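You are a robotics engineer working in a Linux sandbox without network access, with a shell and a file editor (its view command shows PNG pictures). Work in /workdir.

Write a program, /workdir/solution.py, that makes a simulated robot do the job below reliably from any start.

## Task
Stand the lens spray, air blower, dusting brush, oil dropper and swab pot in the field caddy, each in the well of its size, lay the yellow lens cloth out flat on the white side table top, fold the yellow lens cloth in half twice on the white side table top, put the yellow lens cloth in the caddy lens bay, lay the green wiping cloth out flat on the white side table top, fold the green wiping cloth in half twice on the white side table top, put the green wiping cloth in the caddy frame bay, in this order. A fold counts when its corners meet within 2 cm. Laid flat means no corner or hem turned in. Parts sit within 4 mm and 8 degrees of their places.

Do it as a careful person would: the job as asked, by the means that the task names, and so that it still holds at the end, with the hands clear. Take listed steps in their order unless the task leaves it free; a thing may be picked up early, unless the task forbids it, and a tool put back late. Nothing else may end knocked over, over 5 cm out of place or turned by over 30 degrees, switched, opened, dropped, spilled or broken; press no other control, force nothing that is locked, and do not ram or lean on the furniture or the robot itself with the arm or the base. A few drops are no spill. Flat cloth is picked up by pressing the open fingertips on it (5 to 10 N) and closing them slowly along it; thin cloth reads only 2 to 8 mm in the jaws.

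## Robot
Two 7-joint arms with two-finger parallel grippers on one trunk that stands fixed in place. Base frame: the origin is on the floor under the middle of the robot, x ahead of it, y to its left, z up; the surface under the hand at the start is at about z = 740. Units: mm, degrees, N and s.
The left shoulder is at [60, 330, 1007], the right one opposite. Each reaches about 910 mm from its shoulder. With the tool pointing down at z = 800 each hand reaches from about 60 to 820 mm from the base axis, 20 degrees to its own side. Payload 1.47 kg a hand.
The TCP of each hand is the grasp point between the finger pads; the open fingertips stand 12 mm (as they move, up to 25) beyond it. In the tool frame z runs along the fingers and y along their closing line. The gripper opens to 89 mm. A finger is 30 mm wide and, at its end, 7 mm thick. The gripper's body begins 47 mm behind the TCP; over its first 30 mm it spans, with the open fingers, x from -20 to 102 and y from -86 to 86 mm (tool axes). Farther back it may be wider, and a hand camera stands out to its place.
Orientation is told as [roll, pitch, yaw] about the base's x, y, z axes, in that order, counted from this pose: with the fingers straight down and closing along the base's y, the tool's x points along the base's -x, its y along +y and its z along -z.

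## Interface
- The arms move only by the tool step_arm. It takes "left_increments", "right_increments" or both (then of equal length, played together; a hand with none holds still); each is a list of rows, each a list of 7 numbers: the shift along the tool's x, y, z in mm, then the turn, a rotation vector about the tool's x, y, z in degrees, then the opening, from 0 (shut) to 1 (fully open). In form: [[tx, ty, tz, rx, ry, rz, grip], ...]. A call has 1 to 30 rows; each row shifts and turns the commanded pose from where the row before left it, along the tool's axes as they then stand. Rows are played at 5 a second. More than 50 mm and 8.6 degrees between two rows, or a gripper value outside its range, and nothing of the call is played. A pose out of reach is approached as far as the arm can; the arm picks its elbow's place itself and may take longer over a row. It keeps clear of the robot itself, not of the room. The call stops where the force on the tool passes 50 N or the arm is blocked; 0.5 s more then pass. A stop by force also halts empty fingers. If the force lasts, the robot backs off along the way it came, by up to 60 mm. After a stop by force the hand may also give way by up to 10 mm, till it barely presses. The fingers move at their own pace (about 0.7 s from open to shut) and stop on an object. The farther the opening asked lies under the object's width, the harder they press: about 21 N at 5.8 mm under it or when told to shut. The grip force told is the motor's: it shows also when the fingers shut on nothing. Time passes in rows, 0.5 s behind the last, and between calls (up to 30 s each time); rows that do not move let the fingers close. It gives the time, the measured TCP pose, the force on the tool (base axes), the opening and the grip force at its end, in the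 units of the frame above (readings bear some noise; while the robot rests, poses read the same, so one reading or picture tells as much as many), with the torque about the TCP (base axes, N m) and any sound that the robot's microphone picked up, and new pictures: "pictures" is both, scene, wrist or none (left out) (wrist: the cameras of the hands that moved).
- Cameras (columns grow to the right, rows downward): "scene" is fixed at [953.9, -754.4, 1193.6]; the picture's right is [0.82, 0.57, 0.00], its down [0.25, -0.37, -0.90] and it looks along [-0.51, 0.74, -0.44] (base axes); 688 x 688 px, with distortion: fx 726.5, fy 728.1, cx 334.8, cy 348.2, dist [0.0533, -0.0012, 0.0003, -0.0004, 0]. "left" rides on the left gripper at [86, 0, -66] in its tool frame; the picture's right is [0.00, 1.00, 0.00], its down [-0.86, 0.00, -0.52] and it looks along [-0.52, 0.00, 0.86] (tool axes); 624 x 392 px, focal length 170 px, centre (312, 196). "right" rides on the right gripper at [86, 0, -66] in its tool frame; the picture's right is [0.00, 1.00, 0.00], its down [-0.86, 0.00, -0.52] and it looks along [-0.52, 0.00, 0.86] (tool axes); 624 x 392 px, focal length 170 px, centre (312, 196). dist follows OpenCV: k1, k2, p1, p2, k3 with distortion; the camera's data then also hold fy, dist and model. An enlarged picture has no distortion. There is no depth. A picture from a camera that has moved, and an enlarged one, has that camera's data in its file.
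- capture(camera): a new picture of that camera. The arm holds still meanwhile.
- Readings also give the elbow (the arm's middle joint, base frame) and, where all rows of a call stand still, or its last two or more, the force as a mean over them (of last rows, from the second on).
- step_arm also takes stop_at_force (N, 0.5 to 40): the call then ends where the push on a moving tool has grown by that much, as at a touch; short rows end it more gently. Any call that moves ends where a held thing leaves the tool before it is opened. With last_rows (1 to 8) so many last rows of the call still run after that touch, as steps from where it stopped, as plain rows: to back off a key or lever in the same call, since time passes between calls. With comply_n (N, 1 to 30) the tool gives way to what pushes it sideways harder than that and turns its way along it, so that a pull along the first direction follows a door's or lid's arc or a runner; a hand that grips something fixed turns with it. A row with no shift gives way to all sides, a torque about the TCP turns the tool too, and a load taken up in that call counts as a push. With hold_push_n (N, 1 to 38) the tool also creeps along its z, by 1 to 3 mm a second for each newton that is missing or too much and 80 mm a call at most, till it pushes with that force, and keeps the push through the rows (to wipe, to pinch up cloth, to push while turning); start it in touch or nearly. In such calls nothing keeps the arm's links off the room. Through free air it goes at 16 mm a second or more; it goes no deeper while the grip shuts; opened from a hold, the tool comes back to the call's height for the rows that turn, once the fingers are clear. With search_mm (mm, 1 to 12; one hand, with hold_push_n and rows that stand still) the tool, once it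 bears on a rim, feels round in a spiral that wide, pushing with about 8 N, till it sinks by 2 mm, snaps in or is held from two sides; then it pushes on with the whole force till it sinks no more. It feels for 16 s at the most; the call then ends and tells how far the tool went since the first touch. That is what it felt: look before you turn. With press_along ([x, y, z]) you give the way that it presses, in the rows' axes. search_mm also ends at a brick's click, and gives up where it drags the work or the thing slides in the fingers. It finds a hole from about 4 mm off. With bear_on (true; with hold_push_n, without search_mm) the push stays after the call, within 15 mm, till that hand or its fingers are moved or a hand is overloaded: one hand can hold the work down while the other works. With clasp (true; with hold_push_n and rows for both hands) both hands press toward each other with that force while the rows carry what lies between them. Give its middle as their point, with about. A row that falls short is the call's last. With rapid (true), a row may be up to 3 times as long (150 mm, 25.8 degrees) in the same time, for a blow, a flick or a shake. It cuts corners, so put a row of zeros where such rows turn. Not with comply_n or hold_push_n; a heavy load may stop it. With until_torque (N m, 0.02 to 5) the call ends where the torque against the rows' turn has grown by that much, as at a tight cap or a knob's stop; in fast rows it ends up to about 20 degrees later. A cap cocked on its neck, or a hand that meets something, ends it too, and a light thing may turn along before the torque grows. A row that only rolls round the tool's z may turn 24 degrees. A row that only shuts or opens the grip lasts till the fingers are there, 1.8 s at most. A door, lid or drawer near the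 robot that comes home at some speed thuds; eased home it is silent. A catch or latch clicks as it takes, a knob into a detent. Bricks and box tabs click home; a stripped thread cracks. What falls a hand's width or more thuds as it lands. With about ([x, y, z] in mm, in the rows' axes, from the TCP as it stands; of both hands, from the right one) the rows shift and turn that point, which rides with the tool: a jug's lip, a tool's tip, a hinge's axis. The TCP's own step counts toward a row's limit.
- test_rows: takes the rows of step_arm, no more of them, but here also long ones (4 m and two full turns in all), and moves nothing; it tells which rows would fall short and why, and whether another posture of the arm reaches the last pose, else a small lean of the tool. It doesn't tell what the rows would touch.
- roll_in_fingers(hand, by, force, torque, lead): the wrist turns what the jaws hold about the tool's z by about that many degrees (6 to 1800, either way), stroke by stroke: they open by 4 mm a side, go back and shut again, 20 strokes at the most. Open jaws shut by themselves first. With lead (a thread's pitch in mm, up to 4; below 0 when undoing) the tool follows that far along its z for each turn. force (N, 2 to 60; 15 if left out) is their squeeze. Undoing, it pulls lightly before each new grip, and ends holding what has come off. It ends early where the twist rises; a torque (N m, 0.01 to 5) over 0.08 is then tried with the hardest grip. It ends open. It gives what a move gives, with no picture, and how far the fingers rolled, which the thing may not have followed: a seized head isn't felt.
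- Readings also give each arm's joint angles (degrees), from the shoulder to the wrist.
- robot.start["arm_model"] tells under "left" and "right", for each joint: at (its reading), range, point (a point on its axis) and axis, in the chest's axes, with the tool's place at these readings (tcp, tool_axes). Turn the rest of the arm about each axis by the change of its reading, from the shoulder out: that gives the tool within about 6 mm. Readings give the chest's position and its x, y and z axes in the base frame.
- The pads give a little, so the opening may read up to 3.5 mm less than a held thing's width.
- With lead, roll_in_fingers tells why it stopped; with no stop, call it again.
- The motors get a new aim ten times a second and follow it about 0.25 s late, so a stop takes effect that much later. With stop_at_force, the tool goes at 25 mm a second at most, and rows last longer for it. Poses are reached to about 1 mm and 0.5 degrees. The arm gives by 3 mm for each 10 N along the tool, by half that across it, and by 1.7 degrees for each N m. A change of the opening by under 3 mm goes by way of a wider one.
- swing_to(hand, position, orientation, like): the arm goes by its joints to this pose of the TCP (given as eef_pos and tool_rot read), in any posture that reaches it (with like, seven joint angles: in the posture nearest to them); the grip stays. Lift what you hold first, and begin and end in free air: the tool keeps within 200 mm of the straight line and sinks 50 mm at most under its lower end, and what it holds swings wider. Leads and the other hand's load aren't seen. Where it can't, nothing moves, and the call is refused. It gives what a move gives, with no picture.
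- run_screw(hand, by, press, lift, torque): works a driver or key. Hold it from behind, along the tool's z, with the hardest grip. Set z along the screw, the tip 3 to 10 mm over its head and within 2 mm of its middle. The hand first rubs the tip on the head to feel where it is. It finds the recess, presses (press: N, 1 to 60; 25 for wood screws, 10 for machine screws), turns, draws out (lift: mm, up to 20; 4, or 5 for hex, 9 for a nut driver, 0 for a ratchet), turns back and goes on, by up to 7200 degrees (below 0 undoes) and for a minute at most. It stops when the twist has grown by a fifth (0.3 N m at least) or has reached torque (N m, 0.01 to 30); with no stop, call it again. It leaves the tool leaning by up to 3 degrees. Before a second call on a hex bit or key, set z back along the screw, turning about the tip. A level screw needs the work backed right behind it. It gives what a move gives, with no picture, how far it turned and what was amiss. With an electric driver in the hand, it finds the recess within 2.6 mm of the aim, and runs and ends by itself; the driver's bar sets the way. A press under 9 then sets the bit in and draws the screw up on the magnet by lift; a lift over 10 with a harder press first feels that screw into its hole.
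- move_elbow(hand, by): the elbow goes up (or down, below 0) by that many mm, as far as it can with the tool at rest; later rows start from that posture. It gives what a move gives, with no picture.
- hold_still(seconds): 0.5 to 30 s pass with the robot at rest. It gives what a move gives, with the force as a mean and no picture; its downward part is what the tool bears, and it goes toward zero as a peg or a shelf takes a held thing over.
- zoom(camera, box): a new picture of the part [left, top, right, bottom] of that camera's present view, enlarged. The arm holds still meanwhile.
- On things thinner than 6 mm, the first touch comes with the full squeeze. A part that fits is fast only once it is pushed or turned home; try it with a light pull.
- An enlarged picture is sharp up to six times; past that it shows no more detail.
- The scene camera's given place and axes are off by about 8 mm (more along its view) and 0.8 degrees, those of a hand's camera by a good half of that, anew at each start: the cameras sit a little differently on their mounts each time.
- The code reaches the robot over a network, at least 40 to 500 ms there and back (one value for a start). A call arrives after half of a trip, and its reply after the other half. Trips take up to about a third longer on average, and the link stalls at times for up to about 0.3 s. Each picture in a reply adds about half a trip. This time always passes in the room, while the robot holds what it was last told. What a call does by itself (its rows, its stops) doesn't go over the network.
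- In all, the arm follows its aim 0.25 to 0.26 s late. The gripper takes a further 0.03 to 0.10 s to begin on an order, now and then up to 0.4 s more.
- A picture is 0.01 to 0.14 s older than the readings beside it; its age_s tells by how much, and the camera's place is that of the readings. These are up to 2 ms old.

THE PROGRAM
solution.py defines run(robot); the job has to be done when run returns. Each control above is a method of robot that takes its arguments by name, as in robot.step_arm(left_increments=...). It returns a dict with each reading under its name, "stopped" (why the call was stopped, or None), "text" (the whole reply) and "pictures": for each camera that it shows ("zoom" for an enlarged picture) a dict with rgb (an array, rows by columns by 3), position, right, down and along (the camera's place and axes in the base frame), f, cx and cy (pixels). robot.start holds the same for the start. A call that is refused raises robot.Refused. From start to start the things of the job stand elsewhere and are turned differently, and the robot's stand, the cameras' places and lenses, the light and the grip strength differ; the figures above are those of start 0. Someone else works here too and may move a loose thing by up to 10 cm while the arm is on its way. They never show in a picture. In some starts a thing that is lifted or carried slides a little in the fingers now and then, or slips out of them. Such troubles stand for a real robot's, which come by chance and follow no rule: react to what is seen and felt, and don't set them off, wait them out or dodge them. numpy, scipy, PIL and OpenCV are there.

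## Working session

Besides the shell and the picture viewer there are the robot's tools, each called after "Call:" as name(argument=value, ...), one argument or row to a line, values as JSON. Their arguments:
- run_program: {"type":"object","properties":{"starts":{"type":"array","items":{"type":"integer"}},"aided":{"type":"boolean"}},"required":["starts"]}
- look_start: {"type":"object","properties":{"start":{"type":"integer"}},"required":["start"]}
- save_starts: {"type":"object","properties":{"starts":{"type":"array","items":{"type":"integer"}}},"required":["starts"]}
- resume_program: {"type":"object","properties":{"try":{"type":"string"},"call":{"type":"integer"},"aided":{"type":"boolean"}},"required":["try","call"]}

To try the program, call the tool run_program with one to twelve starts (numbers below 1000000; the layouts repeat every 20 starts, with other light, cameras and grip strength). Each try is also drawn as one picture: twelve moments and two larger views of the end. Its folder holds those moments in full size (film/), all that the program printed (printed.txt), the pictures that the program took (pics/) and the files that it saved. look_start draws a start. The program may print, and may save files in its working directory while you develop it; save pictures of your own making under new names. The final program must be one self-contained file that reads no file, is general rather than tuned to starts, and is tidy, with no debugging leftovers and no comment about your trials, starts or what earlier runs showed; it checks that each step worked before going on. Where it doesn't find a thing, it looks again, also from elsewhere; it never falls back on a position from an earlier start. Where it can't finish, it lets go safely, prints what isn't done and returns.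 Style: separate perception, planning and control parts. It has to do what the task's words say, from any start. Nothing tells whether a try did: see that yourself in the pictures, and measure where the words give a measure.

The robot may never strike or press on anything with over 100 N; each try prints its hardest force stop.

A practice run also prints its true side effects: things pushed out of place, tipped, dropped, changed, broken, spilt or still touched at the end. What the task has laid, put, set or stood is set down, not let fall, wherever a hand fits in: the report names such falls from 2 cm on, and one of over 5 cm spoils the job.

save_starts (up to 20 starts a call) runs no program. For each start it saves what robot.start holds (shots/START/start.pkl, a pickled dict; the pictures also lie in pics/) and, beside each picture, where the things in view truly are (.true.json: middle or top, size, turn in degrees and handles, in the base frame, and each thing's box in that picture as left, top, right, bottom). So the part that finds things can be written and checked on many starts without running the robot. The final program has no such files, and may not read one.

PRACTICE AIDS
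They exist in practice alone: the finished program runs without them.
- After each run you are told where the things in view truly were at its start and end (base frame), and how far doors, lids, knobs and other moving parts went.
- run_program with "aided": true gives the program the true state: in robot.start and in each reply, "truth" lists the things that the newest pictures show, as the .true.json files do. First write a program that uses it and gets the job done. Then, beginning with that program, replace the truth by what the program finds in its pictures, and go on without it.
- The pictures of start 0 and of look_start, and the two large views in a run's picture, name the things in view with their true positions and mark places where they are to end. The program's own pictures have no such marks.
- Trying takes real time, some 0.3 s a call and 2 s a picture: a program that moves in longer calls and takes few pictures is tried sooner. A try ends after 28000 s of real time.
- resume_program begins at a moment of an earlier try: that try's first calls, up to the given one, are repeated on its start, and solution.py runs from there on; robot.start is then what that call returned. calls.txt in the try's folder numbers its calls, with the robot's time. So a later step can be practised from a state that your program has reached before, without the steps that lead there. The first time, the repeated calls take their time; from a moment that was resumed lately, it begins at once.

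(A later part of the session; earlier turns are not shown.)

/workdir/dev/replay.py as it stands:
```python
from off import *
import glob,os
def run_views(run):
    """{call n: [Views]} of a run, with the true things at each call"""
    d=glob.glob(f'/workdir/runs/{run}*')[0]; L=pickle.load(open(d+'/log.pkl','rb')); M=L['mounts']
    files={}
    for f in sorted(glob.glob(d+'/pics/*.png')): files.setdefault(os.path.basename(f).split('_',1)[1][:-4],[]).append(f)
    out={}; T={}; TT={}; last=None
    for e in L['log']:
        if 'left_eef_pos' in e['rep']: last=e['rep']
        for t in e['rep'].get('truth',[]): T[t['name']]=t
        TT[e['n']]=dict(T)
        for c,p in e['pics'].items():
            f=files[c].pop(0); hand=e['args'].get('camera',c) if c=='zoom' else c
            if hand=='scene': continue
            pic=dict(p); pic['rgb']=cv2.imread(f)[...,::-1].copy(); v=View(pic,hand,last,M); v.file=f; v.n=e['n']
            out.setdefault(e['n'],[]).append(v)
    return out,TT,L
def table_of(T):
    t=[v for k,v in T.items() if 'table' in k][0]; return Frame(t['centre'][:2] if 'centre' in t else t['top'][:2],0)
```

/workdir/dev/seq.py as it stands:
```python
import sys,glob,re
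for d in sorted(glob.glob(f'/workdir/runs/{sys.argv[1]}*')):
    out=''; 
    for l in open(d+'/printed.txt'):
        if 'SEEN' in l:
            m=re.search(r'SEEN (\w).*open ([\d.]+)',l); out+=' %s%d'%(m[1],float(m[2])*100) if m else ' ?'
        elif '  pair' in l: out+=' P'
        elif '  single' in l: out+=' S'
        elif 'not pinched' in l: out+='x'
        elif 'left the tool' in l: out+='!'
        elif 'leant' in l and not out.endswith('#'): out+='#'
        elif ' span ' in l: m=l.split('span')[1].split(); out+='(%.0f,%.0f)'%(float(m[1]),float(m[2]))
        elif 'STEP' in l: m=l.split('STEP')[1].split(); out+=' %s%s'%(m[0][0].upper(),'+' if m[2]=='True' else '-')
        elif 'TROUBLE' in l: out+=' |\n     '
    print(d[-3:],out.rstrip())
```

Call:
run_program(
  starts=[140,141,142,143,144,145,146,147,148,149,150,151],
  aided=true,
)

```text
start 140: the program ran to its end; ended at 725 s after 346 calls; force stops 0; side effects: none; picture: runs/051_start140/film.png
truly, at the start (base frame, mm): dusting brush middle [456.0, 71.0, 785.0], turned 96.0 degrees; lens spray middle [407.0, -5.0, 790.0], turned -105.0 degrees; oil dropper middle [397.0, 150.0, 772.0], turned -116.0 degrees; air blower middle [592.0, 2.0, 799.0], turned -49.0 degrees; swab pot middle [536.0, 107.0, 780.0], turned -38.0 degrees; yellow lens cloth middle [467.0, 313.0, 755.0], its own corners [[390.0, 346.0, 741.0], [441.0, 320.0, 741.0], [547.0, 216.0, 741.0], [405.0, 313.0, 760.0]], 27% lying open; white side table top top [610.0, 98.0, 740.0], turned -90.0 degrees; caddy lens bay top [444.0, -177.0, 744.0], turned -90.0 degrees; green wiping cloth middle [615.0, 322.0, 757.0], its own corners [[648.0, 371.0, 741.0], [671.0, 303.0, 742.0], [655.0, 305.0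, 780.0], [521.0, 347.0, 741.0]], 26% lying open; caddy frame bay top [609.0, -177.0, 744.0], turned -90.0 degrees; field caddy middle [588.0, -177.0, 757.0], turned -90.0 degrees; stub aerial middle [545.0, -349.0, 795.0], turned -90.0 degrees; green key cap middle [383.0, -365.0, 775.0], turned -90.0 degrees; stub aerial middle [545.0, -393.0, 795.0], turned -90.0 degrees; round cell middle [433.0, -415.0, 781.0], turned -90.0 degrees; round cell middle [485.0, -415.0, 781.0], turned -90.0 degrees
truly, at the end (base frame, mm): dusting brush middle [717.0, -117.0, 789.0], turned 54.0 degrees; lens spray middle [715.0, -177.0, 793.0], turned -136.0 degrees; oil dropper middle [717.0, -238.0, 776.0], turned -163.0 degrees; air blower middle [779.0, -134.0, 803.0], turned -66.0 degrees; swab pot middle [780.0, -220.0, 784.0], turned -86.0 degrees; yellow lens cloth middle [433.0, -169.0, 754.0], its own corners [[493.0, -228.0, 763.0], [488.0, -226.0, 761.0], [483.0, -229.0, 756.0], [485.0, -223.0, 772.0]], 22% lying open; white side table top top [610.0, 98.0, 740.0], turned -90.0 degrees; caddy lens bay top [444.0, -177.0, 744.0], turned -90.0 degrees; green wiping cloth middle [453.0, 51.0, 745.0], its own corners [[347.0, 184.0, 748.0], [365.0, -8.0, 744.0], [557.0, -55.0, 741.0], [550.0, 133.0, 764.0]], 83% lying open; caddy frame bay top [609.0, -177.0, 744.0], turned -90.0 degrees; green key cap middle [383.0, -365.0, 775.0], turned -90.0 degrees; red key cap middle [383.0, -415.0, 775.0], turned -90.0 degrees; round cell middle [433.0, -415.0, 781.0], turned -90.0 degrees; round cell middle [485.0, -415.0, 781.0], turned -90.0 degrees; menu knob middle [383.0, -467.0, 778.0], turned -90.0 degrees; stub aerial middle [545.0, -349.0, 795.0], turned -90.0 degrees
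truly, parts that move: bench scale tare button slides from 0 (shut) to 2 (open) mm: -0 at the start, -0 to -0 on the way, -0 at the end; servo tester switch turns from -22 (shut) to 22 (open) degrees: -22 at the start, -22 to -22 on the way, -22 at the end
e ((2.80 [354.1,146.3,772.1]) (1.90 [351.2,6.2,773.0]))
[343 t720 r1409]   untwist [-6.8,-50.0,11.1,154.8,9.5,59.9,-2.3]
[345 t722 r1411] SEEN green 53936 [237.6,252.0] [6.7,1.2,20.8,3.2] open 0.83 top 765.0 [[347,184,748],[365,-8,744],[557,-55,741],[550,133,764]] 
Stopped: the green wiping cloth could not be laid flat
Not done: lay flat, fold and stow the green wiping cloth
[346 t725 r1413] END

start 141: the program ran to its end; ended at 380 s after 188 calls; force stops 0; side effects: none; picture: runs/051_start141/film.png
truly, at the start (base frame, mm): dusting brush middle [451.0, 97.0, 785.0], turned 59.0 degrees; lens spray middle [601.0, 63.0, 790.0], turned 105.0 degrees; oil dropper middle [577.0, 140.0, 772.0], turned -123.0 degrees; air blower middle [456.0, 20.0, 799.0], turned -97.0 degrees; swab pot middle [531.0, 72.0, 780.0], turned 120.0 degrees; yellow lens cloth middle [517.0, 313.0, 755.0], its own corners [[440.0, 347.0, 741.0], [491.0, 320.0, 741.0], [597.0, 216.0, 741.0], [455.0, 314.0, 760.0]], 27% lying open; white side table top top [660.0, 99.0, 740.0], turned -90.0 degrees; caddy lens bay top [494.0, -177.0, 744.0], turned -90.0 degrees; green wiping cloth middle [664.0, 323.0, 757.0], its own corners [[698.0, 371.0, 741.0], [721.0, 303.0, 742.0], [705.0, 306.0, 780.0], [571.0, 348.0, 741.0]], 26% lying open; caddy frame bay top [659.0, -177.0, 744.0], turned -90.0 degrees; field caddy middle [638.0, -177.0, 757.0], turned -90.0 degrees; green key cap middle [433.0, -365.0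, 775.0], turned -90.0 degrees; stub aerial middle [595.0, -349.0, 795.0], turned -90.0 degrees; round cell middle [483.0, -415.0, 781.0], turned -90.0 degrees; stub aerial middle [595.0, -393.0, 795.0], turned -90.0 degrees; red key cap middle [433.0, -415.0, 775.0], turned -90.0 degrees
truly, at the end (base frame, mm): dusting brush middle [766.0, -117.0, 789.0], turned 1.0 degrees; lens spray middle [766.0, -177.0, 793.0], turned 121.0 degrees; oil dropper middle [765.0, -237.0, 776.0], turned -173.0 degrees; air blower middle [830.0, -134.0, 803.0], turned -124.0 degrees; swab pot middle [830.0, -220.0, 784.0], turned 72.0 degrees; yellow lens cloth middle [601.0, 37.0, 746.0], its own corners [[674.0, 1.0, 741.0], [663.0, -38.0, 754.0], [574.0, 148.0, 785.0], [539.0, 123.0, 746.0]], 43% lying open; white side table top top [660.0, 99.0, 740.0], turned -90.0 degrees; caddy lens bay top [494.0, -177.0, 744.0], turned -90.0 degrees; green wiping cloth middle [664.0, 323.0, 757.0], its own corners [[698.0, 371.0, 741.0], [721.0, 303.0, 742.0], [705.0, 306.0, 780.0], [571.0, 348.0, 741.0]], 26% lying open; caddy frame bay top [659.0, -177.0, 744.0], turned -90.0 degrees; green key cap middle [433.0, -365.0, 775.0], turned -90.0 degrees; red key cap middle [433.0, -415.0, 775.0], turned -90.0 degrees; round cell middle [483.0, -415.0, 781.0], turned -90.0 degrees; menu knob middle [433.0, -467.0, 778.0], turned -90.0 degrees; round cell middle [535.0, -415.0, 781.0], turned -90.0 degrees; cell holder middle [515.0, -415.0, 771.0], turned -90.0 degrees
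truly, parts that move: bench scale tare button slides from 0 (shut) to 2 (open) mm: -0 at the start, -0 to -0 on the way, -0 at the end; servo tester switch turns from -22 (shut) to 22 (open) degrees: -22 at the start, -22 to -22 on the way, -22 at the end
]))
[180 t366 r667]   release ((3.30 [668.5,-16.7,771.6]))
[187 t376 r681] SEEN yellow 26870 [121.5,254.6] [4.9,15.2,21.9,5.3] open 0.43 top 785.0 [[674,1,741],[663,-38,754],[574,148,785],[539,123,746]] PAIRS 58
Stopped: the yellow lens cloth could not be laid flat
Not done: lay flat, fold and stow the yellow lens cloth
Not done: lay flat, fold and stow the green wiping cloth
[188 t380 r683] END

start 142: the program ran to its end; ended at 367 s after 179 calls; force stops 0; side effects: none; picture: runs/051_start142/film.png
truly, at the start (base frame, mm): dusting brush middle [517.0, 192.0, 785.0], turned 102.0 degrees; lens spray middle [575.0, -49.0, 790.0], turned 116.0 degrees; oil dropper middle [390.0, 39.0, 772.0], turned -101.0 degrees; air blower middle [649.0, 74.0, 799.0], turned -11.0 degrees; swab pot middle [495.0, 6.0, 780.0], turned 53.0 degrees; yellow lens cloth middle [517.0, 313.0, 755.0], its own corners [[440.0, 347.0, 741.0], [491.0, 320.0, 741.0], [597.0, 216.0, 741.0], [455.0, 314.0, 760.0]], 27% lying open; white side table top top [660.0, 99.0, 740.0], turned -90.0 degrees; caddy lens bay top [494.0, -177.0, 744.0], turned -90.0 degrees; green wiping cloth middle [664.0, 323.0, 757.0], its own corners [[698.0, 371.0, 741.0], [721.0, 303.0, 742.0], [705.0, 306.0, 780.0], [571.0, 348.0, 741.0]], 26% lying open; caddy frame bay top [659.0, -177.0, 744.0], turned -90.0 degrees; green key cap middle [433.0, -365.0, 775.0], turned -90.0 degrees; field caddy middle [638.0, -177.0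, 757.0], turned -90.0 degrees; stub aerial middle [595.0, -349.0, 795.0], turned -90.0 degrees
truly, at the end (base frame, mm): dusting brush middle [766.0, -116.0, 789.0], turned 56.0 degrees; lens spray middle [766.0, -178.0, 793.0], turned 55.0 degrees; oil dropper middle [766.0, -236.0, 776.0], turned -142.0 degrees; air blower middle [830.0, -134.0, 803.0], turned -31.0 degrees; swab pot middle [830.0, -219.0, 784.0], turned 8.0 degrees; yellow lens cloth middle [588.0, 84.0, 745.0], its own corners [[537.0, 239.0, 741.0], [585.0, 169.0, 755.0], [623.0, -21.0, 754.0], [455.0, 3.0, 741.0]], 67% lying open; white side table top top [660.0, 99.0, 740.0], turned -90.0 degrees; caddy lens bay top [494.0, -177.0, 744.0], turned -90.0 degrees; green wiping cloth middle [664.0, 323.0, 757.0], its own corners [[698.0, 371.0, 741.0], [721.0, 303.0, 742.0], [705.0, 306.0, 780.0], [571.0, 348.0, 741.0]], 26% lying open; caddy frame bay top [659.0, -177.0, 744.0], turned -90.0 degrees; green key cap middle [433.0, -365.0, 775.0], turned -90.0 degrees; red key cap middle [433.0, -415.0, 775.0], turned -90.0 degrees; round cell middle [483.0, -415.0, 781.0], turned -90.0 degrees; menu knob middle [433.0, -467.0, 778.0], turned -90.0 degrees; round cell middle [535.0, -415.0, 781.0], turned -90.0 degrees; cell holder middle [515.0, -415.0, 771.0], turned -90.0 degrees
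truly, parts that move: bench scale tare button slides from 0 (shut) to 2 (open) mm: -0 at the start, -0 to -0 on the way, -0 at the end; servo tester switch turns from -22 (shut) to 22 (open) degrees: -22 at the start, -22 to -22 on the way, -22 at the end
2]   release ((2.70 [649.6,148.5,770.2]) (2.70 [649.7,2.1,770.8]))
[178 t363 r572] SEEN yellow 42962 [213.6,251.7] [2.8,14.2,35.5,0.0] open 0.67 top 763.0 [[537,239,741],[585,169,755],[623,-21,754],[455,3,741]] 
Stopped: the yellow lens cloth could not be laid flat
Not done: lay flat, fold and stow the yellow lens cloth
Not done: lay flat, fold and stow the green wiping cloth
[179 t367 r575] END

start 143: the program ran to its end; ended at 558 s after 256 calls; force stops 0; side effects: none; picture: runs/051_start143/film.png
truly, at the start (base frame, mm): dusting brush middle [638.0, 56.0, 785.0], turned 119.0 degrees; lens spray middle [643.0, 110.0, 790.0], turned -98.0 degrees; oil dropper middle [620.0, -11.0, 772.0], turned 145.0 degrees; air blower middle [688.0, -29.0, 799.0], turned 94.0 degrees; swab pot middle [533.0, 149.0, 780.0], turned 50.0 degrees; yellow lens cloth middle [517.0, 313.0, 755.0], its own corners [[440.0, 347.0, 741.0], [491.0, 320.0, 741.0], [597.0, 216.0, 741.0], [455.0, 314.0, 760.0]], 27% lying open; white side table top top [660.0, 99.0, 740.0], turned -90.0 degrees; caddy lens bay top [494.0, -177.0, 744.0], turned -90.0 degrees; green wiping cloth middle [664.0, 323.0, 757.0], its own corners [[698.0, 371.0, 741.0], [721.0, 303.0, 742.0], [705.0, 306.0, 780.0], [571.0, 348.0, 741.0]], 26% lying open; caddy frame bay top [659.0, -177.0, 744.0], turned -90.0 degrees; timer carrier board middle [550.0, -650.0, 773.0], turned -90.0 degrees; stub aerial middle [595.0,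 -481.0, 795.0], turned -90.0 degrees; menu knob middle [433.0, -467.0, 778.0], turned -90.0 degrees; stub aerial middle [595.0, -437.0, 795.0], turned -90.0 degrees; round cell middle [483.0, -415.0, 781.0], turned -90.0 degrees; round cell middle [535.0, -415.0, 781.0], turned -90.0 degrees
truly, at the end (base frame, mm): dusting brush middle [766.0, -117.0, 789.0], turned 88.0 degrees; lens spray middle [766.0, -177.0, 793.0], turned -163.0 degrees; oil dropper middle [767.0, -237.0, 776.0], turned 122.0 degrees; air blower middle [829.0, -135.0, 803.0], turned 77.0 degrees; swab pot middle [831.0, -220.0, 784.0], turned -2.0 degrees; yellow lens cloth middle [458.0, 65.0, 748.0], its own corners [[386.0, -1.0, 741.0], [395.0, -39.0, 741.0], [405.0, 195.0, 742.0], [582.0, 81.0, 742.0]], 52% lying open; white side table top top [660.0, 99.0, 740.0], turned -90.0 degrees; caddy lens bay top [494.0, -177.0, 744.0], turned -90.0 degrees; green wiping cloth middle [664.0, 323.0, 757.0], its own corners [[698.0, 371.0, 741.0], [721.0, 303.0, 742.0], [705.0, 306.0, 780.0], [571.0, 348.0, 741.0]], 26% lying open; caddy frame bay top [659.0, -177.0, 744.0], turned -90.0 degrees; green key cap middle [433.0, -365.0, 775.0], turned -90.0 degrees; red key cap middle [433.0, -415.0, 775.0], turned -90.0 degrees; round cell middle [483.0, -415.0, 781.0], turned -90.0 degrees; menu knob middle [433.0, -467.0, 778.0], turned -90.0 degrees; round cell middle [535.0, -415.0, 781.0], turned -90.0 degrees; cell holder middle [515.0, -415.0, 771.0], turned -90.0 degrees
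truly, parts that move: bench scale tare button slides from 0 (shut) to 2 (open) mm: -0 at the start, -0 to -0 on the way, -0 at the end; servo tester switch turns from -22 (shut) to 22 (open) degrees: -22 at the start, -22 to -22 on the way, -22 at the end
 release ((2.00 [405.2,152.7,769.7]) (3.40 [404.5,-1.0,769.6]))
[255 t554 r1071] SEEN yellow 32146 [206.2,221.8] [58.1,37.6,8.9,12.6] open 0.52 top 774.0 [[386,-1,741],[395,-39,741],[405,195,742],[582,81,742]] 
Stopped: the yellow lens cloth could not be laid flat
Not done: lay flat, fold and stow the yellow lens cloth
Not done: lay flat, fold and stow the green wiping cloth
[256 t558 r1073] END

start 144: the program ran to its end; ended at 400 s after 210 calls; force stops 0; side effects: none; picture: runs/051_start144/film.png
truly, at the start (base frame, mm): dusting brush middle [413.0, 228.0, 785.0], turned 14.0 degrees; lens spray middle [291.0, 83.0, 790.0], turned -129.0 degrees; oil dropper middle [365.0, 228.0, 772.0], turned 165.0 degrees; air blower middle [426.0, 86.0, 799.0], turned -48.0 degrees; swab pot middle [584.0, 158.0, 780.0], turned 41.0 degrees; yellow lens cloth middle [418.0, 413.0, 755.0], its own corners [[340.0, 447.0, 741.0], [391.0, 420.0, 741.0], [497.0, 316.0, 741.0], [355.0, 413.0, 760.0]], 27% lying open; white side table top top [560.0, 198.0, 740.0], turned -90.0 degrees; caddy lens bay top [394.0, -77.0, 744.0], turned -90.0 degrees; green wiping cloth middle [565.0, 422.0, 757.0], its own corners [[598.0, 471.0, 741.0], [621.0, 403.0, 742.0], [605.0, 405.0, 780.0], [471.0, 447.0, 741.0]], 26% lying open; caddy frame bay top [559.0, -77.0, 744.0], turned -90.0 degrees; field caddy middle [538.0, -77.0, 757.0], turned -90.0 degrees; stub aerial middle [495.0, -249.0, 795.0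], turned -90.0 degrees; stub aerial middle [495.0, -293.0, 795.0], turned -90.0 degrees; green key cap middle [333.0, -265.0, 775.0], turned -90.0 degrees; round cell middle [435.0, -315.0, 781.0], turned -90.0 degrees; round cell middle [383.0, -315.0, 781.0], turned -90.0 degrees
truly, at the end (base frame, mm): dusting brush middle [667.0, -17.0, 789.0], turned 2.0 degrees; lens spray middle [666.0, -76.0, 793.0], turned -177.0 degrees; oil dropper middle [667.0, -136.0, 776.0], turned 122.0 degrees; air blower middle [731.0, -34.0, 803.0], turned -83.0 degrees; swab pot middle [731.0, -120.0, 784.0], turned -4.0 degrees; yellow lens cloth middle [560.0, 169.0, 745.0], its own corners [[504.0, 32.0, 741.0], [438.0, 232.0, 784.0], [662.0, 231.0, 746.0], [638.0, 137.0, 741.0]], 66% lying open; white side table top top [560.0, 198.0, 740.0], turned -90.0 degrees; caddy lens bay top [394.0, -77.0, 744.0], turned -90.0 degrees; green wiping cloth middle [564.0, 422.0, 757.0], its own corners [[598.0, 471.0, 741.0], [621.0, 403.0, 742.0], [605.0, 405.0, 780.0], [471.0, 446.0, 741.0]], 26% lying open; caddy frame bay top [559.0, -77.0, 744.0], turned -90.0 degrees; round cell middle [383.0, -315.0, 781.0], turned -90.0 degrees; red key cap middle [333.0, -315.0, 775.0], turned -90.0 degrees; green key cap middle [333.0, -265.0, 775.0], turned -90.0 degrees; round cell middle [435.0, -315.0, 781.0], turned -90.0 degrees; menu knob middle [333.0, -367.0, 778.0], turned -90.0 degrees; cell holder middle [415.0, -315.0, 771.0], turned -90.0 degrees
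truly, parts that move: bench scale tare button slides from 0 (shut) to 2 (open) mm: -0 at the start, -0 to -0 on the way, -0 at the end; servo tester switch turns from -22 (shut) to 22 (open) degrees: -22 at the start, -22 to -22 on the way, -22 at the end
  release ((2.40 [639.0,235.5,769.3]) (2.50 [639.0,116.0,772.7]))
[209 t397 r778] SEEN yellow 42339 [220.5,236.4] [5.2,2.0,18.9,19.3] open 0.66 top 784.0 [[504,32,741],[438,232,784],[662,231,746],[638,137,741]] 
Stopped: the yellow lens cloth could not be laid flat
Not done: lay flat, fold and stow the yellow lens cloth
Not done: lay flat, fold and stow the green wiping cloth
[210 t400 r780] END

start 145: the program ran to its end; ended at 621 s after 287 calls; force stops 0; side effects: none; picture: runs/051_start145/film.png
truly, at the start (base frame, mm): dusting brush middle [407.0, 149.0, 785.0], turned 146.0 degrees; lens spray middle [452.0, 12.0, 790.0], turned 65.0 degrees; oil dropper middle [306.0, -46.0, 772.0], turned -72.0 degrees; air blower middle [540.0, 40.0, 799.0], turned -49.0 degrees; swab pot middle [361.0, 44.0, 780.0], turned 62.0 degrees; yellow lens cloth middle [417.0, 313.0, 755.0], its own corners [[340.0, 347.0, 741.0], [391.0, 320.0, 741.0], [497.0, 216.0, 741.0], [355.0, 314.0, 760.0]], 27% lying open; white side table top top [560.0, 99.0, 740.0], turned -90.0 degrees; caddy lens bay top [394.0, -177.0, 744.0], turned -90.0 degrees; green wiping cloth middle [564.0, 323.0, 757.0], its own corners [[598.0, 371.0, 741.0], [621.0, 303.0, 742.0], [605.0, 306.0, 780.0], [471.0, 348.0, 741.0]], 26% lying open; caddy frame bay top [559.0, -177.0, 744.0], turned -90.0 degrees; field caddy middle [538.0, -177.0, 757.0], turned -90.0 degrees; stub aerial middle [495.0, -349.0, 795.0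], turned -90.0 degrees; green key cap middle [333.0, -365.0, 775.0], turned -90.0 degrees
truly, at the end (base frame, mm): dusting brush middle [666.0, -118.0, 789.0], turned 90.0 degrees; lens spray middle [666.0, -177.0, 793.0], turned 74.0 degrees; oil dropper middle [665.0, -238.0, 776.0], turned -141.0 degrees; air blower middle [730.0, -135.0, 803.0], turned -71.0 degrees; swab pot middle [730.0, -221.0, 784.0], turned 6.0 degrees; yellow lens cloth middle [448.0, 72.0, 744.0], its own corners [[568.0, -51.0, 741.0], [339.0, -43.0, 747.0], [336.0, 191.0, 748.0], [555.0, 190.0, 749.0]], 86% lying open; white side table top top [560.0, 99.0, 740.0], turned -90.0 degrees; caddy lens bay top [394.0, -177.0, 744.0], turned -90.0 degrees; green wiping cloth middle [564.0, 323.0, 757.0], its own corners [[598.0, 371.0, 741.0], [621.0, 303.0, 742.0], [605.0, 306.0, 780.0], [471.0, 348.0, 741.0]], 26% lying open; caddy frame bay top [559.0, -177.0, 744.0], turned -90.0 degrees; green key cap middle [333.0, -365.0, 775.0], turned -90.0 degrees; round cell middle [383.0, -415.0, 781.0], turned -90.0 degrees; stub aerial middle [495.0, -349.0, 795.0], turned -90.0 degrees; red key cap middle [333.0, -415.0, 775.0], turned -90.0 degrees; round cell middle [435.0, -415.0, 781.0], turned -90.0 degrees; stub aerial middle [495.0, -393.0, 795.0], turned -90.0 degrees
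truly, parts that move: bench scale tare button slides from 0 (shut) to 2 (open) mm: -0 at the start, -0 to -0 on the way, -0 at the end; servo tester switch turns from -22 (shut) to 22 (open) degrees: -22 at the start, -22 to -22 on the way, -22 at the end
 release ((2.10 [344.1,151.2,770.1]) (1.70 [345.3,-0.9,769.8]))
[286 t618 r1148] SEEN yellow 55570 [246.5,246.9] [11.1,2.5,4.6,4.5] open 0.86 top 759.0 [[568,-51,741],[339,-43,747],[336,191,748],[555,190,749]] 
Stopped: the yellow lens cloth could not be laid flat
Not done: lay flat, fold and stow the yellow lens cloth
Not done: lay flat, fold and stow the green wiping cloth
[287 t621 r1150] END

start 146: the program ran to its end; ended at 428 s after 186 calls; force stops 0; side effects: none; picture: runs/051_start146/film.png
truly, at the start (base frame, mm): dusting brush middle [458.0, 131.0, 785.0], turned 6.0 degrees; lens spray middle [373.0, 95.0, 790.0], turned -11.0 degrees; oil dropper middle [407.0, 168.0, 772.0], turned 25.0 degrees; air blower middle [540.0, 118.0, 799.0], turned -167.0 degrees; swab pot middle [463.0, 38.0, 780.0], turned 129.0 degrees; yellow lens cloth middle [418.0, 363.0, 755.0], its own corners [[340.0, 397.0, 741.0], [391.0, 370.0, 741.0], [497.0, 266.0, 741.0], [355.0, 363.0, 760.0]], 27% lying open; white side table top top [560.0, 148.0, 740.0], turned -90.0 degrees; caddy lens bay top [394.0, -127.0, 744.0], turned -90.0 degrees; green wiping cloth middle [565.0, 372.0, 757.0], its own corners [[598.0, 421.0, 741.0], [621.0, 353.0, 742.0], [605.0, 355.0, 780.0], [471.0, 397.0, 741.0]], 26% lying open; caddy frame bay top [559.0, -127.0, 744.0], turned -90.0 degrees; field caddy middle [538.0, -127.0, 757.0], turned -90.0 degrees; stub aerial middle [495.0, -299.0,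 795.0], turned -90.0 degrees; stub aerial middle [495.0, -343.0, 795.0], turned -90.0 degrees; green key cap middle [333.0, -315.0, 775.0], turned -90.0 degrees; round cell middle [435.0, -365.0, 781.0], turned -90.0 degrees; round cell middle [383.0, -365.0, 781.0], turned -90.0 degrees
truly, at the end (base frame, mm): dusting brush middle [666.0, -66.0, 789.0], turned -88.0 degrees; lens spray middle [665.0, -127.0, 793.0], turned -51.0 degrees; oil dropper middle [665.0, -187.0, 776.0], turned -16.0 degrees; air blower middle [729.0, -83.0, 803.0], turned -170.0 degrees; swab pot middle [729.0, -170.0, 784.0], turned 81.0 degrees; yellow lens cloth middle [535.0, 118.0, 748.0], its own corners [[516.0, 210.0, 741.0], [545.0, 20.0, 747.0], [429.0, 102.0, 741.0], [451.0, 221.0, 743.0]], 45% lying open; white side table top top [560.0, 148.0, 740.0], turned -90.0 degrees; caddy lens bay top [394.0, -127.0, 744.0], turned -90.0 degrees; green wiping cloth middle [565.0, 372.0, 757.0], its own corners [[598.0, 421.0, 741.0], [621.0, 353.0, 742.0], [605.0, 355.0, 780.0], [471.0, 397.0, 741.0]], 26% lying open; caddy frame bay top [559.0, -127.0, 744.0], turned -90.0 degrees; green key cap middle [333.0, -315.0, 775.0], turned -90.0 degrees; round cell middle [383.0, -365.0, 781.0], turned -90.0 degrees; red key cap middle [333.0, -365.0, 775.0], turned -90.0 degrees; round cell middle [435.0, -365.0, 781.0], turned -90.0 degrees; stub aerial middle [495.0, -299.0, 795.0], turned -90.0 degrees; stub aerial middle [495.0, -343.0, 795.0], turned -90.0 degrees
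truly, parts that move: bench scale tare button slides from 0 (shut) to 2 (open) mm: -0 at the start, -0 to -0 on the way, -0 at the end; servo tester switch turns from -22 (shut) to 22 (open) degrees: -22 at the start, -22 to -22 on the way, -22 at the end
0,766.8]))
[179 t414 r656]   release ((2.00 [578.1,25.5,769.3]))
[185 t424 r671] SEEN yellow 28773 [174.0,221.2] [10.6,22.9,22.0,2.0] open 0.45 top 778.0 [[516,210,741],[545,20,747],[429,102,741],[451,221,743]] 
Stopped: the yellow lens cloth could not be laid flat
Not done: lay flat, fold and stow the yellow lens cloth
Not done: lay flat, fold and stow the green wiping cloth
[186 t428 r674] END

start 147: the program ran to its end; ended at 655 s after 336 calls; force stops 0; side effects: none; picture: runs/051_start147/film.png
truly, at the start (base frame, mm): dusting brush middle [555.0, 133.0, 785.0], turned 59.0 degrees; lens spray middle [365.0, 235.0, 790.0], turned -18.0 degrees; oil dropper middle [402.0, 67.0, 772.0], turned -84.0 degrees; air blower middle [455.0, -2.0, 799.0], turned 161.0 degrees; swab pot middle [581.0, -31.0, 780.0], turned 153.0 degrees; yellow lens cloth middle [467.0, 313.0, 755.0], its own corners [[390.0, 346.0, 741.0], [441.0, 320.0, 741.0], [547.0, 216.0, 741.0], [405.0, 313.0, 760.0]], 27% lying open; white side table top top [610.0, 98.0, 740.0], turned -90.0 degrees; caddy lens bay top [444.0, -177.0, 744.0], turned -90.0 degrees; green wiping cloth middle [615.0, 322.0, 757.0], its own corners [[648.0, 371.0, 741.0], [671.0, 303.0, 742.0], [655.0, 305.0, 780.0], [521.0, 347.0, 741.0]], 26% lying open; caddy frame bay top [609.0, -177.0, 744.0], turned -90.0 degrees; field caddy middle [588.0, -177.0, 757.0], turned -90.0 degrees; green key cap middle [383.0, -365.0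, 775.0], turned -90.0 degrees; stub aerial middle [545.0, -349.0, 795.0], turned -90.0 degrees; round cell middle [433.0, -415.0, 781.0], turned -90.0 degrees; red key cap middle [383.0, -415.0, 775.0], turned -90.0 degrees; stub aerial middle [545.0, -393.0, 795.0], turned -90.0 degrees
truly, at the end (base frame, mm): dusting brush middle [716.0, -118.0, 789.0], turned 13.0 degrees; lens spray middle [716.0, -177.0, 793.0], turned -63.0 degrees; oil dropper middle [716.0, -238.0, 776.0], turned -126.0 degrees; air blower middle [781.0, -134.0, 803.0], turned 137.0 degrees; swab pot middle [780.0, -220.0, 784.0], turned 118.0 degrees; yellow lens cloth middle [532.0, 84.0, 743.0], its own corners [[419.0, 219.0, 746.0], [630.0, 174.0, 740.0], [648.0, -41.0, 746.0], [406.0, -28.0, 741.0]], 89% lying open; white side table top top [610.0, 98.0, 740.0], turned -90.0 degrees; caddy lens bay top [444.0, -177.0, 744.0], turned -90.0 degrees; green wiping cloth middle [615.0, 322.0, 757.0], its own corners [[648.0, 371.0, 741.0], [671.0, 303.0, 742.0], [655.0, 305.0, 780.0], [521.0, 347.0, 741.0]], 26% lying open; caddy frame bay top [609.0, -177.0, 744.0], turned -90.0 degrees; green key cap middle [383.0, -365.0, 775.0], turned -90.0 degrees; red key cap middle [383.0, -415.0, 775.0], turned -90.0 degrees; round cell middle [433.0, -415.0, 781.0], turned -90.0 degrees; round cell middle [485.0, -415.0, 781.0], turned -90.0 degrees; menu knob middle [383.0, -467.0, 778.0], turned -90.0 degrees; stub aerial middle [545.0, -349.0, 795.0], turned -90.0 degrees
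truly, parts that move: bench scale tare button slides from 0 (shut) to 2 (open) mm: -0 at the start, -0 to -0 on the way, -0 at the end; servo tester switch turns from -22 (shut) to 22 (open) degrees: -22 at the start, -22 to -22 on the way, -22 at the end
  release ((2.10 [640.1,151.9,771.0]) (1.90 [639.9,-0.1,770.0]))
[334 t650 r1300] SEEN yellow 57429 [248.8,251.4] [5.7,4.6,9.8,4.5] open 0.89 top 759.0 [[419,219,746],[630,174,740],[648,-41,746],[406,-28,741]] 
Stopped: the yellow lens cloth could not be laid flat
Not done: lay flat, fold and stow the yellow lens cloth
Not done: lay flat, fold and stow the green wiping cloth
[336 t655 r1303] END

start 148: the program ran to its end; ended at 711 s after 358 calls; force stops 0; side effects: none; picture: runs/051_start148/film.png
truly, at the start (base frame, mm): dusting brush middle [279.0, -21.0, 785.0], turned -9.0 degrees; lens spray middle [399.0, 25.0, 790.0], turned -123.0 degrees; oil dropper middle [564.0, 3.0, 772.0], turned 16.0 degrees; air blower middle [466.0, -20.0, 799.0], turned 77.0 degrees; swab pot middle [322.0, 143.0, 780.0], turned 116.0 degrees; yellow lens cloth middle [367.0, 313.0, 755.0], its own corners [[290.0, 347.0, 741.0], [341.0, 320.0, 741.0], [447.0, 216.0, 741.0], [305.0, 314.0, 760.0]], 27% lying open; white side table top top [510.0, 99.0, 740.0], turned -90.0 degrees; caddy lens bay top [344.0, -177.0, 744.0], turned -90.0 degrees; green wiping cloth middle [514.0, 323.0, 757.0], its own corners [[548.0, 371.0, 741.0], [571.0, 303.0, 742.0], [555.0, 306.0, 780.0], [421.0, 348.0, 741.0]], 26% lying open; caddy frame bay top [509.0, -177.0, 744.0], turned -90.0 degrees; field caddy middle [488.0, -177.0, 757.0], turned -90.0 degrees; stub aerial middle [445.0, -349.0, 795.0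], turned -90.0 degrees; stub aerial middle [445.0, -393.0, 795.0], turned -90.0 degrees; green key cap middle [283.0, -365.0, 775.0], turned -90.0 degrees; bench scale middle [595.0, -385.0, 769.0], turned -90.0 degrees; round cell middle [385.0, -415.0, 781.0], turned -90.0 degrees
truly, at the end (base frame, mm): dusting brush middle [617.0, -117.0, 789.0], turned -32.0 degrees; lens spray middle [615.0, -176.0, 793.0], turned -153.0 degrees; oil dropper middle [617.0, -236.0, 776.0], turned -8.0 degrees; air blower middle [681.0, -135.0, 803.0], turned 58.0 degrees; swab pot middle [681.0, -220.0, 784.0], turned 49.0 degrees; yellow lens cloth middle [540.0, 54.0, 743.0], its own corners [[444.0, -85.0, 754.0], [418.0, 131.0, 755.0], [648.0, 187.0, 741.0], [638.0, -41.0, 745.0]], 88% lying open; white side table top top [510.0, 99.0, 740.0], turned -90.0 degrees; caddy lens bay top [344.0, -177.0, 744.0], turned -90.0 degrees; green wiping cloth middle [515.0, 322.0, 757.0], its own corners [[548.0, 371.0, 741.0], [571.0, 303.0, 742.0], [553.0, 300.0, 782.0], [421.0, 348.0, 741.0]], 26% lying open; caddy frame bay top [509.0, -177.0, 744.0], turned -90.0 degrees; stub aerial middle [445.0, -349.0, 795.0], turned -90.0 degrees; stub aerial middle [445.0, -393.0, 795.0], turned -90.0 degrees; green key cap middle [283.0, -365.0, 775.0], turned -90.0 degrees; round cell middle [385.0, -415.0, 781.0], turned -90.0 degrees; round cell middle [333.0, -415.0, 781.0], turned -90.0 degrees; stub aerial middle [445.0, -437.0, 795.0], turned -90.0 degrees
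truly, parts that move: bench scale tare button slides from 0 (shut) to 2 (open) mm: -0 at the start, -0 to -0 on the way, -0 at the end; servo tester switch turns from -22 (shut) to 22 (open) degrees: -22 at the start, -22 to -22 on the way, -22 at the end
 release ((1.70 [639.7,158.3,768.7]) (1.70 [640.5,-8.5,769.8]))
[357 t708 r1441] SEEN yellow 57265 [248.5,258.8] [19.2,4.6,0.0,2.5] open 0.88 top 767.0 [[444,-85,754],[418,131,755],[648,187,741],[638,-41,745]] 
Stopped: the yellow lens cloth could not be laid flat
Not done: lay flat, fold and stow the yellow lens cloth
Not done: lay flat, fold and stow the green wiping cloth
[358 t711 r1443] END

start 149: the program ran to its end; ended at 447 s after 215 calls; force stops 0; side effects: none; picture: runs/051_start149/film.png
truly, at the start (base frame, mm): dusting brush middle [457.0, 141.0, 785.0], turned -69.0 degrees; lens spray middle [427.0, 4.0, 790.0], turned -84.0 degrees; oil dropper middle [349.0, 75.0, 772.0], turned 46.0 degrees; air blower middle [348.0, 9.0, 799.0], turned 62.0 degrees; swab pot middle [599.0, 4.0, 780.0], turned 141.0 degrees; yellow lens cloth middle [417.0, 313.0, 755.0], its own corners [[340.0, 347.0, 741.0], [391.0, 320.0, 741.0], [497.0, 216.0, 741.0], [355.0, 313.0, 760.0]], 27% lying open; white side table top top [560.0, 98.0, 740.0], turned -90.0 degrees; caddy lens bay top [394.0, -177.0, 744.0], turned -90.0 degrees; green wiping cloth middle [565.0, 322.0, 757.0], its own corners [[598.0, 371.0, 741.0], [621.0, 303.0, 742.0], [605.0, 305.0, 780.0], [471.0, 347.0, 741.0]], 26% lying open; caddy frame bay top [559.0, -177.0, 744.0], turned -90.0 degrees; field caddy middle [538.0, -177.0, 757.0], turned -90.0 degrees; stub aerial middle [495.0, -349.0, 795.0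], turned -90.0 degrees; stub aerial middle [495.0, -393.0, 795.0], turned -90.0 degrees; green key cap middle [333.0, -365.0, 775.0], turned -90.0 degrees; round cell middle [435.0, -415.0, 781.0], turned -90.0 degrees; round cell middle [383.0, -415.0, 781.0], turned -90.0 degrees
truly, at the end (base frame, mm): dusting brush middle [665.0, -118.0, 789.0], turned -119.0 degrees; lens spray middle [666.0, -177.0, 793.0], turned -161.0 degrees; oil dropper middle [665.0, -238.0, 776.0], turned -1.0 degrees; air blower middle [729.0, -135.0, 803.0], turned 29.0 degrees; swab pot middle [730.0, -220.0, 784.0], turned 103.0 degrees; yellow lens cloth middle [541.0, 54.0, 742.0], its own corners [[449.0, -45.0, 741.0], [442.0, 113.0, 742.0], [644.0, 192.0, 741.0], [676.0, -41.0, 752.0]], 90% lying open; white side table top top [560.0, 98.0, 740.0], turned -90.0 degrees; caddy lens bay top [394.0, -177.0, 744.0], turned -90.0 degrees; green wiping cloth middle [565.0, 322.0, 757.0], its own corners [[598.0, 371.0, 741.0], [621.0, 303.0, 742.0], [605.0, 305.0, 780.0], [471.0, 347.0, 741.0]], 26% lying open; caddy frame bay top [559.0, -177.0, 744.0], turned -90.0 degrees; green key cap middle [333.0, -365.0, 775.0], turned -90.0 degrees; round cell middle [383.0, -415.0, 781.0], turned -90.0 degrees; stub aerial middle [495.0, -349.0, 795.0], turned -90.0 degrees; red key cap middle [333.0, -415.0, 775.0], turned -90.0 degrees; round cell middle [435.0, -415.0, 781.0], turned -90.0 degrees; stub aerial middle [495.0, -393.0, 795.0], turned -90.0 degrees
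truly, parts that move: servo tester switch turns from -22 (shut) to 22 (open) degrees: -22 at the start, -22 to -22 on the way, -22 at the end
]))
[211 t441 r747]   untwist [-5.1,-50.1,9.9,155.7,8.3,58.9,-0.9]
[213 t442 r749] SEEN yellow 58239 [248.1,252.8] [24.5,6.2,0.0,5.5] open 0.9 top 758.0 [[449,-45,741],[442,113,742],[644,192,741],[676,-41,752]] 
Stopped: the yellow lens cloth could not be laid flat
Not done: lay flat, fold and stow the yellow lens cloth
Not done: lay flat, fold and stow the green wiping cloth
[215 t447 r753] END

start 150: the program ran to its end; ended at 702 s after 339 calls; force stops 0; side effects: none; picture: runs/051_start150/film.png
truly, at the start (base frame, mm): dusting brush middle [457.0, 147.0, 785.0], turned 90.0 degrees; lens spray middle [321.0, 61.0, 790.0], turned 78.0 degrees; oil dropper middle [476.0, 104.0, 772.0], turned 117.0 degrees; air blower middle [485.0, 40.0, 799.0], turned 68.0 degrees; swab pot middle [536.0, 178.0, 780.0], turned -178.0 degrees; yellow lens cloth middle [367.0, 363.0, 755.0], its own corners [[290.0, 397.0, 741.0], [341.0, 370.0, 741.0], [447.0, 266.0, 741.0], [305.0, 364.0, 760.0]], 27% lying open; white side table top top [510.0, 148.0, 740.0], turned -90.0 degrees; caddy lens bay top [344.0, -127.0, 744.0], turned -90.0 degrees; green wiping cloth middle [514.0, 373.0, 757.0], its own corners [[548.0, 421.0, 741.0], [571.0, 353.0, 742.0], [555.0, 356.0, 780.0], [421.0, 398.0, 741.0]], 26% lying open; caddy frame bay top [509.0, -127.0, 744.0], turned -90.0 degrees; field caddy middle [488.0, -127.0, 757.0], turned -90.0 degrees; stub aerial middle [445.0, -299.0, 795.0], turned -90.0 degrees; stub aerial middle [445.0, -343.0, 795.0], turned -90.0 degrees; bench scale middle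 [595.0, -335.0, 769.0], turned -90.0 degrees; green key cap middle [283.0, -315.0, 775.0], turned -90.0 degrees; round cell middle [385.0, -365.0, 781.0], turned -90.0 degrees
truly, at the end (base frame, mm): dusting brush middle [616.0, -68.0, 789.0], turned 111.0 degrees; lens spray middle [616.0, -127.0, 793.0], turned 37.0 degrees; oil dropper middle [616.0, -187.0, 776.0], turned 85.0 degrees; air blower middle [680.0, -83.0, 803.0], turned 43.0 degrees; swab pot middle [680.0, -171.0, 784.0], turned 129.0 degrees; yellow lens cloth middle [456.0, 125.0, 743.0], its own corners [[581.0, 242.0, 742.0], [571.0, 2.0, 741.0], [328.0, 13.0, 741.0], [341.0, 241.0, 741.0]], 90% lying open; white side table top top [510.0, 148.0, 740.0], turned -90.0 degrees; caddy lens bay top [344.0, -127.0, 744.0], turned -90.0 degrees; green wiping cloth middle [515.0, 372.0, 757.0], its own corners [[548.0, 421.0, 741.0], [571.0, 353.0, 742.0], [555.0, 355.0, 780.0], [421.0, 397.0, 741.0]], 26% lying open; caddy frame bay top [509.0, -127.0, 744.0], turned -90.0 degrees; stub aerial middle [445.0, -299.0, 795.0], turned -90.0 degrees; stub aerial middle [445.0, -343.0, 795.0], turned -90.0 degrees; round cell middle [385.0, -365.0, 781.0], turned -90.0 degrees; round cell middle [333.0, -365.0, 781.0], turned -90.0 degrees; stub aerial middle [445.0, -387.0, 795.0], turned -90.0 degrees; green key cap middle [283.0, -315.0, 775.0], turned -90.0 degrees
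truly, parts that move: bench scale tare button slides from 0 (shut) to 2 (open) mm: -0 at the start, -0 to -0 on the way, -0 at the end; servo tester switch turns from -22 (shut) to 22 (open) degrees: -22 at the start, -22 to -22 on the way, -22 at the end
32]   release ((1.90 [346.3,202.8,768.0]) (2.10 [343.8,48.0,772.7]))
[338 t699 r1339] SEEN yellow 57752 [246.3,251.7] [0.0,4.7,8.3,6.6] open 0.9 top 755.0 [[581,242,742],[571,2,741],[328,13,741],[341,241,741]] 
Stopped: the yellow lens cloth could not be laid flat
Not done: lay flat, fold and stow the yellow lens cloth
Not done: lay flat, fold and stow the green wiping cloth
[339 t702 r1341] END

start 151: the program ran to its end; ended at 906 s after 395 calls; force stops 0; side effects: none; picture: runs/051_start151/film.png
truly, at the start (base frame, mm): dusting brush middle [529.0, -36.0, 785.0], turned -104.0 degrees; lens spray middle [318.0, 3.0, 790.0], turned 138.0 degrees; oil dropper middle [349.0, 77.0, 772.0], turned 167.0 degrees; air blower middle [405.0, 59.0, 799.0], turned 167.0 degrees; swab pot middle [626.0, 116.0, 780.0], turned -82.0 degrees; yellow lens cloth middle [417.0, 313.0, 755.0], its own corners [[340.0, 347.0, 741.0], [391.0, 320.0, 741.0], [497.0, 216.0, 741.0], [355.0, 313.0, 760.0]], 27% lying open; white side table top top [560.0, 98.0, 740.0], turned -90.0 degrees; caddy lens bay top [394.0, -177.0, 744.0], turned -90.0 degrees; green wiping cloth middle [565.0, 322.0, 757.0], its own corners [[598.0, 371.0, 741.0], [621.0, 303.0, 742.0], [605.0, 305.0, 780.0], [471.0, 347.0, 741.0]], 26% lying open; caddy frame bay top [559.0, -177.0, 744.0], turned -90.0 degrees; field caddy middle [538.0, -177.0, 757.0], turned -90.0 degrees; stub aerial middle [495.0, -349.0,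 795.0], turned -90.0 degrees; stub aerial middle [495.0, -393.0, 795.0], turned -90.0 degrees; bench scale middle [645.0, -385.0, 769.0], turned -90.0 degrees
truly, at the end (base frame, mm): dusting brush middle [666.0, -117.0, 789.0], turned -112.0 degrees; lens spray middle [666.0, -176.0, 793.0], turned 101.0 degrees; oil dropper middle [667.0, -237.0, 776.0], turned 120.0 degrees; air blower middle [730.0, -135.0, 803.0], turned 164.0 degrees; swab pot middle [730.0, -220.0, 784.0], turned -126.0 degrees; yellow lens cloth middle [387.0, -167.0, 750.0], its own corners [[440.0, -227.0, 768.0], [433.0, -226.0, 744.0], [438.0, -223.0, 762.0], [437.0, -230.0, 760.0]], 25% lying open; white side table top top [560.0, 98.0, 740.0], turned -90.0 degrees; caddy lens bay top [394.0, -177.0, 744.0], turned -90.0 degrees; green wiping cloth middle [462.0, 71.0, 742.0], its own corners [[578.0, -60.0, 741.0], [558.0, 150.0, 742.0], [344.0, 195.0, 743.0], [331.0, -43.0, 741.0]], 95% lying open; caddy frame bay top [559.0, -177.0, 744.0], turned -90.0 degrees; green key cap middle [333.0, -365.0, 775.0], turned -90.0 degrees; round cell middle [383.0, -415.0, 781.0], turned -90.0 degrees; stub aerial middle [495.0, -349.0, 795.0], turned -90.0 degrees; red key cap middle [333.0, -415.0, 775.0], turned -90.0 degrees; round cell middle [435.0, -415.0, 781.0], turned -90.0 degrees; stub aerial middle [495.0, -393.0, 795.0], turned -90.0 degrees
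truly, parts that move: bench scale tare button slides from 0 (shut) to 2 (open) mm: -0 at the start, -0 to -0 on the way, -0 at the end; servo tester switch turns from -22 (shut) to 22 (open) degrees: -22 at the start, -22 to -22 on the way, -22 at the end
30 [345.6,164.8,770.0]) (2.30 [345.3,-13.6,770.3]))
[392 t900 r1648]   untwist [35.0,-53.1,-22.2,154.0,-24.8,64.0,27.5]
[394 t902 r1649] SEEN green 61481 [255.2,256.1] [0.0,6.3,24.6,7.1] open 0.95 top 754.0 [[578,-60,741],[558,150,742],[344,195,743],[331,-43,741]] 
Stopped: the green wiping cloth could not be laid flat
Not done: lay flat, fold and stow the green wiping cloth
[395 t906 r1651] END
```

```bash
cd /workdir && sed -i 's/(float(m\[1\]),float(m\[2\]))/(float(m[0]),float(m[1]))/' dev/seq.py && python3 dev/seq.py 051; cat /tmp/v1.py; cat dev/ortho.py
```

```text
140  y27 S y41 S y71 P(165,178) y81 P(157,164) y87 P(162,177) y92 P(152,151) y95 y51 H+ y27 Q+ y26 E+ y22 P+ g26 S g45 P(144,201) g62 P(140,143) g90 P(146,154) g93 P(142,155) g89 P(168,177) g88 P(138,155) g84 P(129,141) g83
141  y27 S y48 P(123,126) y82 P!(163,225) y36 S y46 S y44 S y41 S# y30 S y43
142  y27 S y46 P(130,141) y78 Px y75 Px y75 P!(117,188) y35 S!# y35 S y47 P(140,149) y67
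143 ! y27 S y38 P(124,152) y90 P(161,165) y95 y49 H+ y28 Q- S y48 P(163,166) y46 P(149,152) y45 P(141,152) y46 P(129,141) y45 S y47 P(139,153) y50 P(142,152) y52
144  y27 S y38 S y59 P(111,188) y68 P(156,159) y81 P(157,170) y74 Px y69 Px y68 P(116,122) y66
145  y27 S y42 P(148,212) y77 P(161,164) y93 y48 H+ y25 Q+ y25 E+ y21 P- S y41 S y44 S y34 S y43 S y40 S y48 P(126,152) y72 P(134,150) y86
146  y27 S y28 Sx y30 S y45 S y43 Sx y41 S y36 S y33 S y45
147  y27 S y37 S y43 S y33 S y50 P(106,177) y83 P(158,165) y82 P(123,192) y92 y49 H+ y27 Q- S y26 S y41 P(138,225) y42 S y43 S y42 P(112,174) y48 P(151,156) y83 P(138,152) y89
148  y27 S y46 P(102,95) y44 Sx y43 S y38 S y63 P(159,165) y94 y50 H+ y27 Q+ y27 E+ y21 P- S y21 S y42 P(145,155) y87 P(167,178) y89 P!(165,223) y48 P(109,175) y90 P(162,164) y90 P(151,166) y88
149  y27 S y41 S y59 P(169,195) y77 P(154,157) y89 P(158,167) y90 P(157,163) y89 P(168,168) y88 P(153,171) y90
150  y27 S y32 S y39 P(141,199) y51 P(151,196) y47 P(128,153) y86 P(149,177) y94 y48 H+ y27 Q+ y26 E+ y22 P- S y33 S y42 S y39 S y39 P(141,151) y42 P(131,150) y83 P(129,138) y91 P(154,152) y90
151  y27 S y49 P(144,152) y93 y49 H+ y26 Q+ y25 E+ y23 P- S y38 S y38 S y45 P(144,151) y92 P(164,177) y93 y48 H+ y27 Q+ y26 E+ y25 P+ g26 S g56 P(106,101) g71 Px g70 P(121,141) g78 P(116,153) g90 P(168,176) g91 P(136,152) g90 P(168,178) g95
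import sys; sys.path.insert(0,'/workdir/dev')
from ortho import *
imgs=[]
for r in sys.argv[1:]:
    S=seen_list(r)[:8]
    row=[ortho(e,150,0.8) for e in S]
    imgs+=row+[np.zeros_like(row[0])]*(8-len(row))
tile(imgs,8)
from replay import *
import re
def seen_list(run):
    """[(n, cloth, view, truth, next pinch replies)]"""
    V,TT,L=run_views(run); d=glob.glob(f'/workdir/runs/{run}*')[0]; R={e['n']:e['rep'] for e in L['log']}; out=[]
    for l in open(d+'/printed.txt'):
        if 'SEEN' in l:
            n=int(l[1:].split()[0]); c=CLOTHS['green' in l]; k=max(m for m in V if m<=n and 'zoom' in V[m][0].file); out.append(dict(n=n,cloth=c,view=V[k][0],T=TT[n].get(c.name),pinch=None,table=table_of(TT[0]),run=d[-3:]))
        if '  pinched' in l and out and out[-1]['pinch'] is None:
            n=int(l[1:].split()[0]); out[-1]['pinch']=(R[n-1],R[n])
    return out
def ortho(e,half=170,s=1.0,marks=True):
    v=e['view']; o,_=find_outline(v,e["cloth"],e["table"],np.r_[np.mean(e["T"]["own_corners"],0)[:2],742]); m=o.middle; k=np.arange(half,-half,-1/s)
    G=np.stack(np.meshgrid(m[0]+k,m[1]+k,indexing='ij'),-1); rgb=cv2.imread(v.file); P=at_height(G,742)
    img=np.dstack([v.sample(rgb[...,i].astype(np.float32),P) for i in range(3)]).clip(0,255).astype(np.uint8).copy()
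    px=lambda p:(int((m[1]+half-p[1])*s),int((m[0]+half-p[0])*s))
    if marks:
        if e['T']:
            for c in e['T']['own_corners']: cv2.circle(img,px(c),3,(0,0,255) if c[2]<748 else (255,0,255),-1)
        if e['pinch']:
            for h in HANDS:
                p,A=read_pose(e['pinch'][0],h)
                if p[2]<790:
                    g=e['pinch'][0][h+'_finger_gap']/2
                    for sg in (1,-1): cv2.polylines(img,[np.array([px(p+A@(x,sg*y,25)) for x,y in ((15,g),(15,g+7),(-15,g+7),(-15,g))])],True,(255,255,255) if e['pinch'][1][h+'_finger_gap']>.5 else (0,0,0),1)
    cv2.putText(img,f"{e['run']} {e['n']} {e['T'] and e['T']['lies_open']}",(3,12),0,.45,(255,0,0),1)
    return img
def tile(imgs,cols,path='/workdir/viz/s0.png'):
    imgs=list(imgs)+[np.zeros_like(imgs[0])]*(-len(imgs)%cols); cv2.imwrite(path,np.vstack([np.hstack(imgs[i:i+cols]) for i in range(0,len(imgs),cols)]))
```

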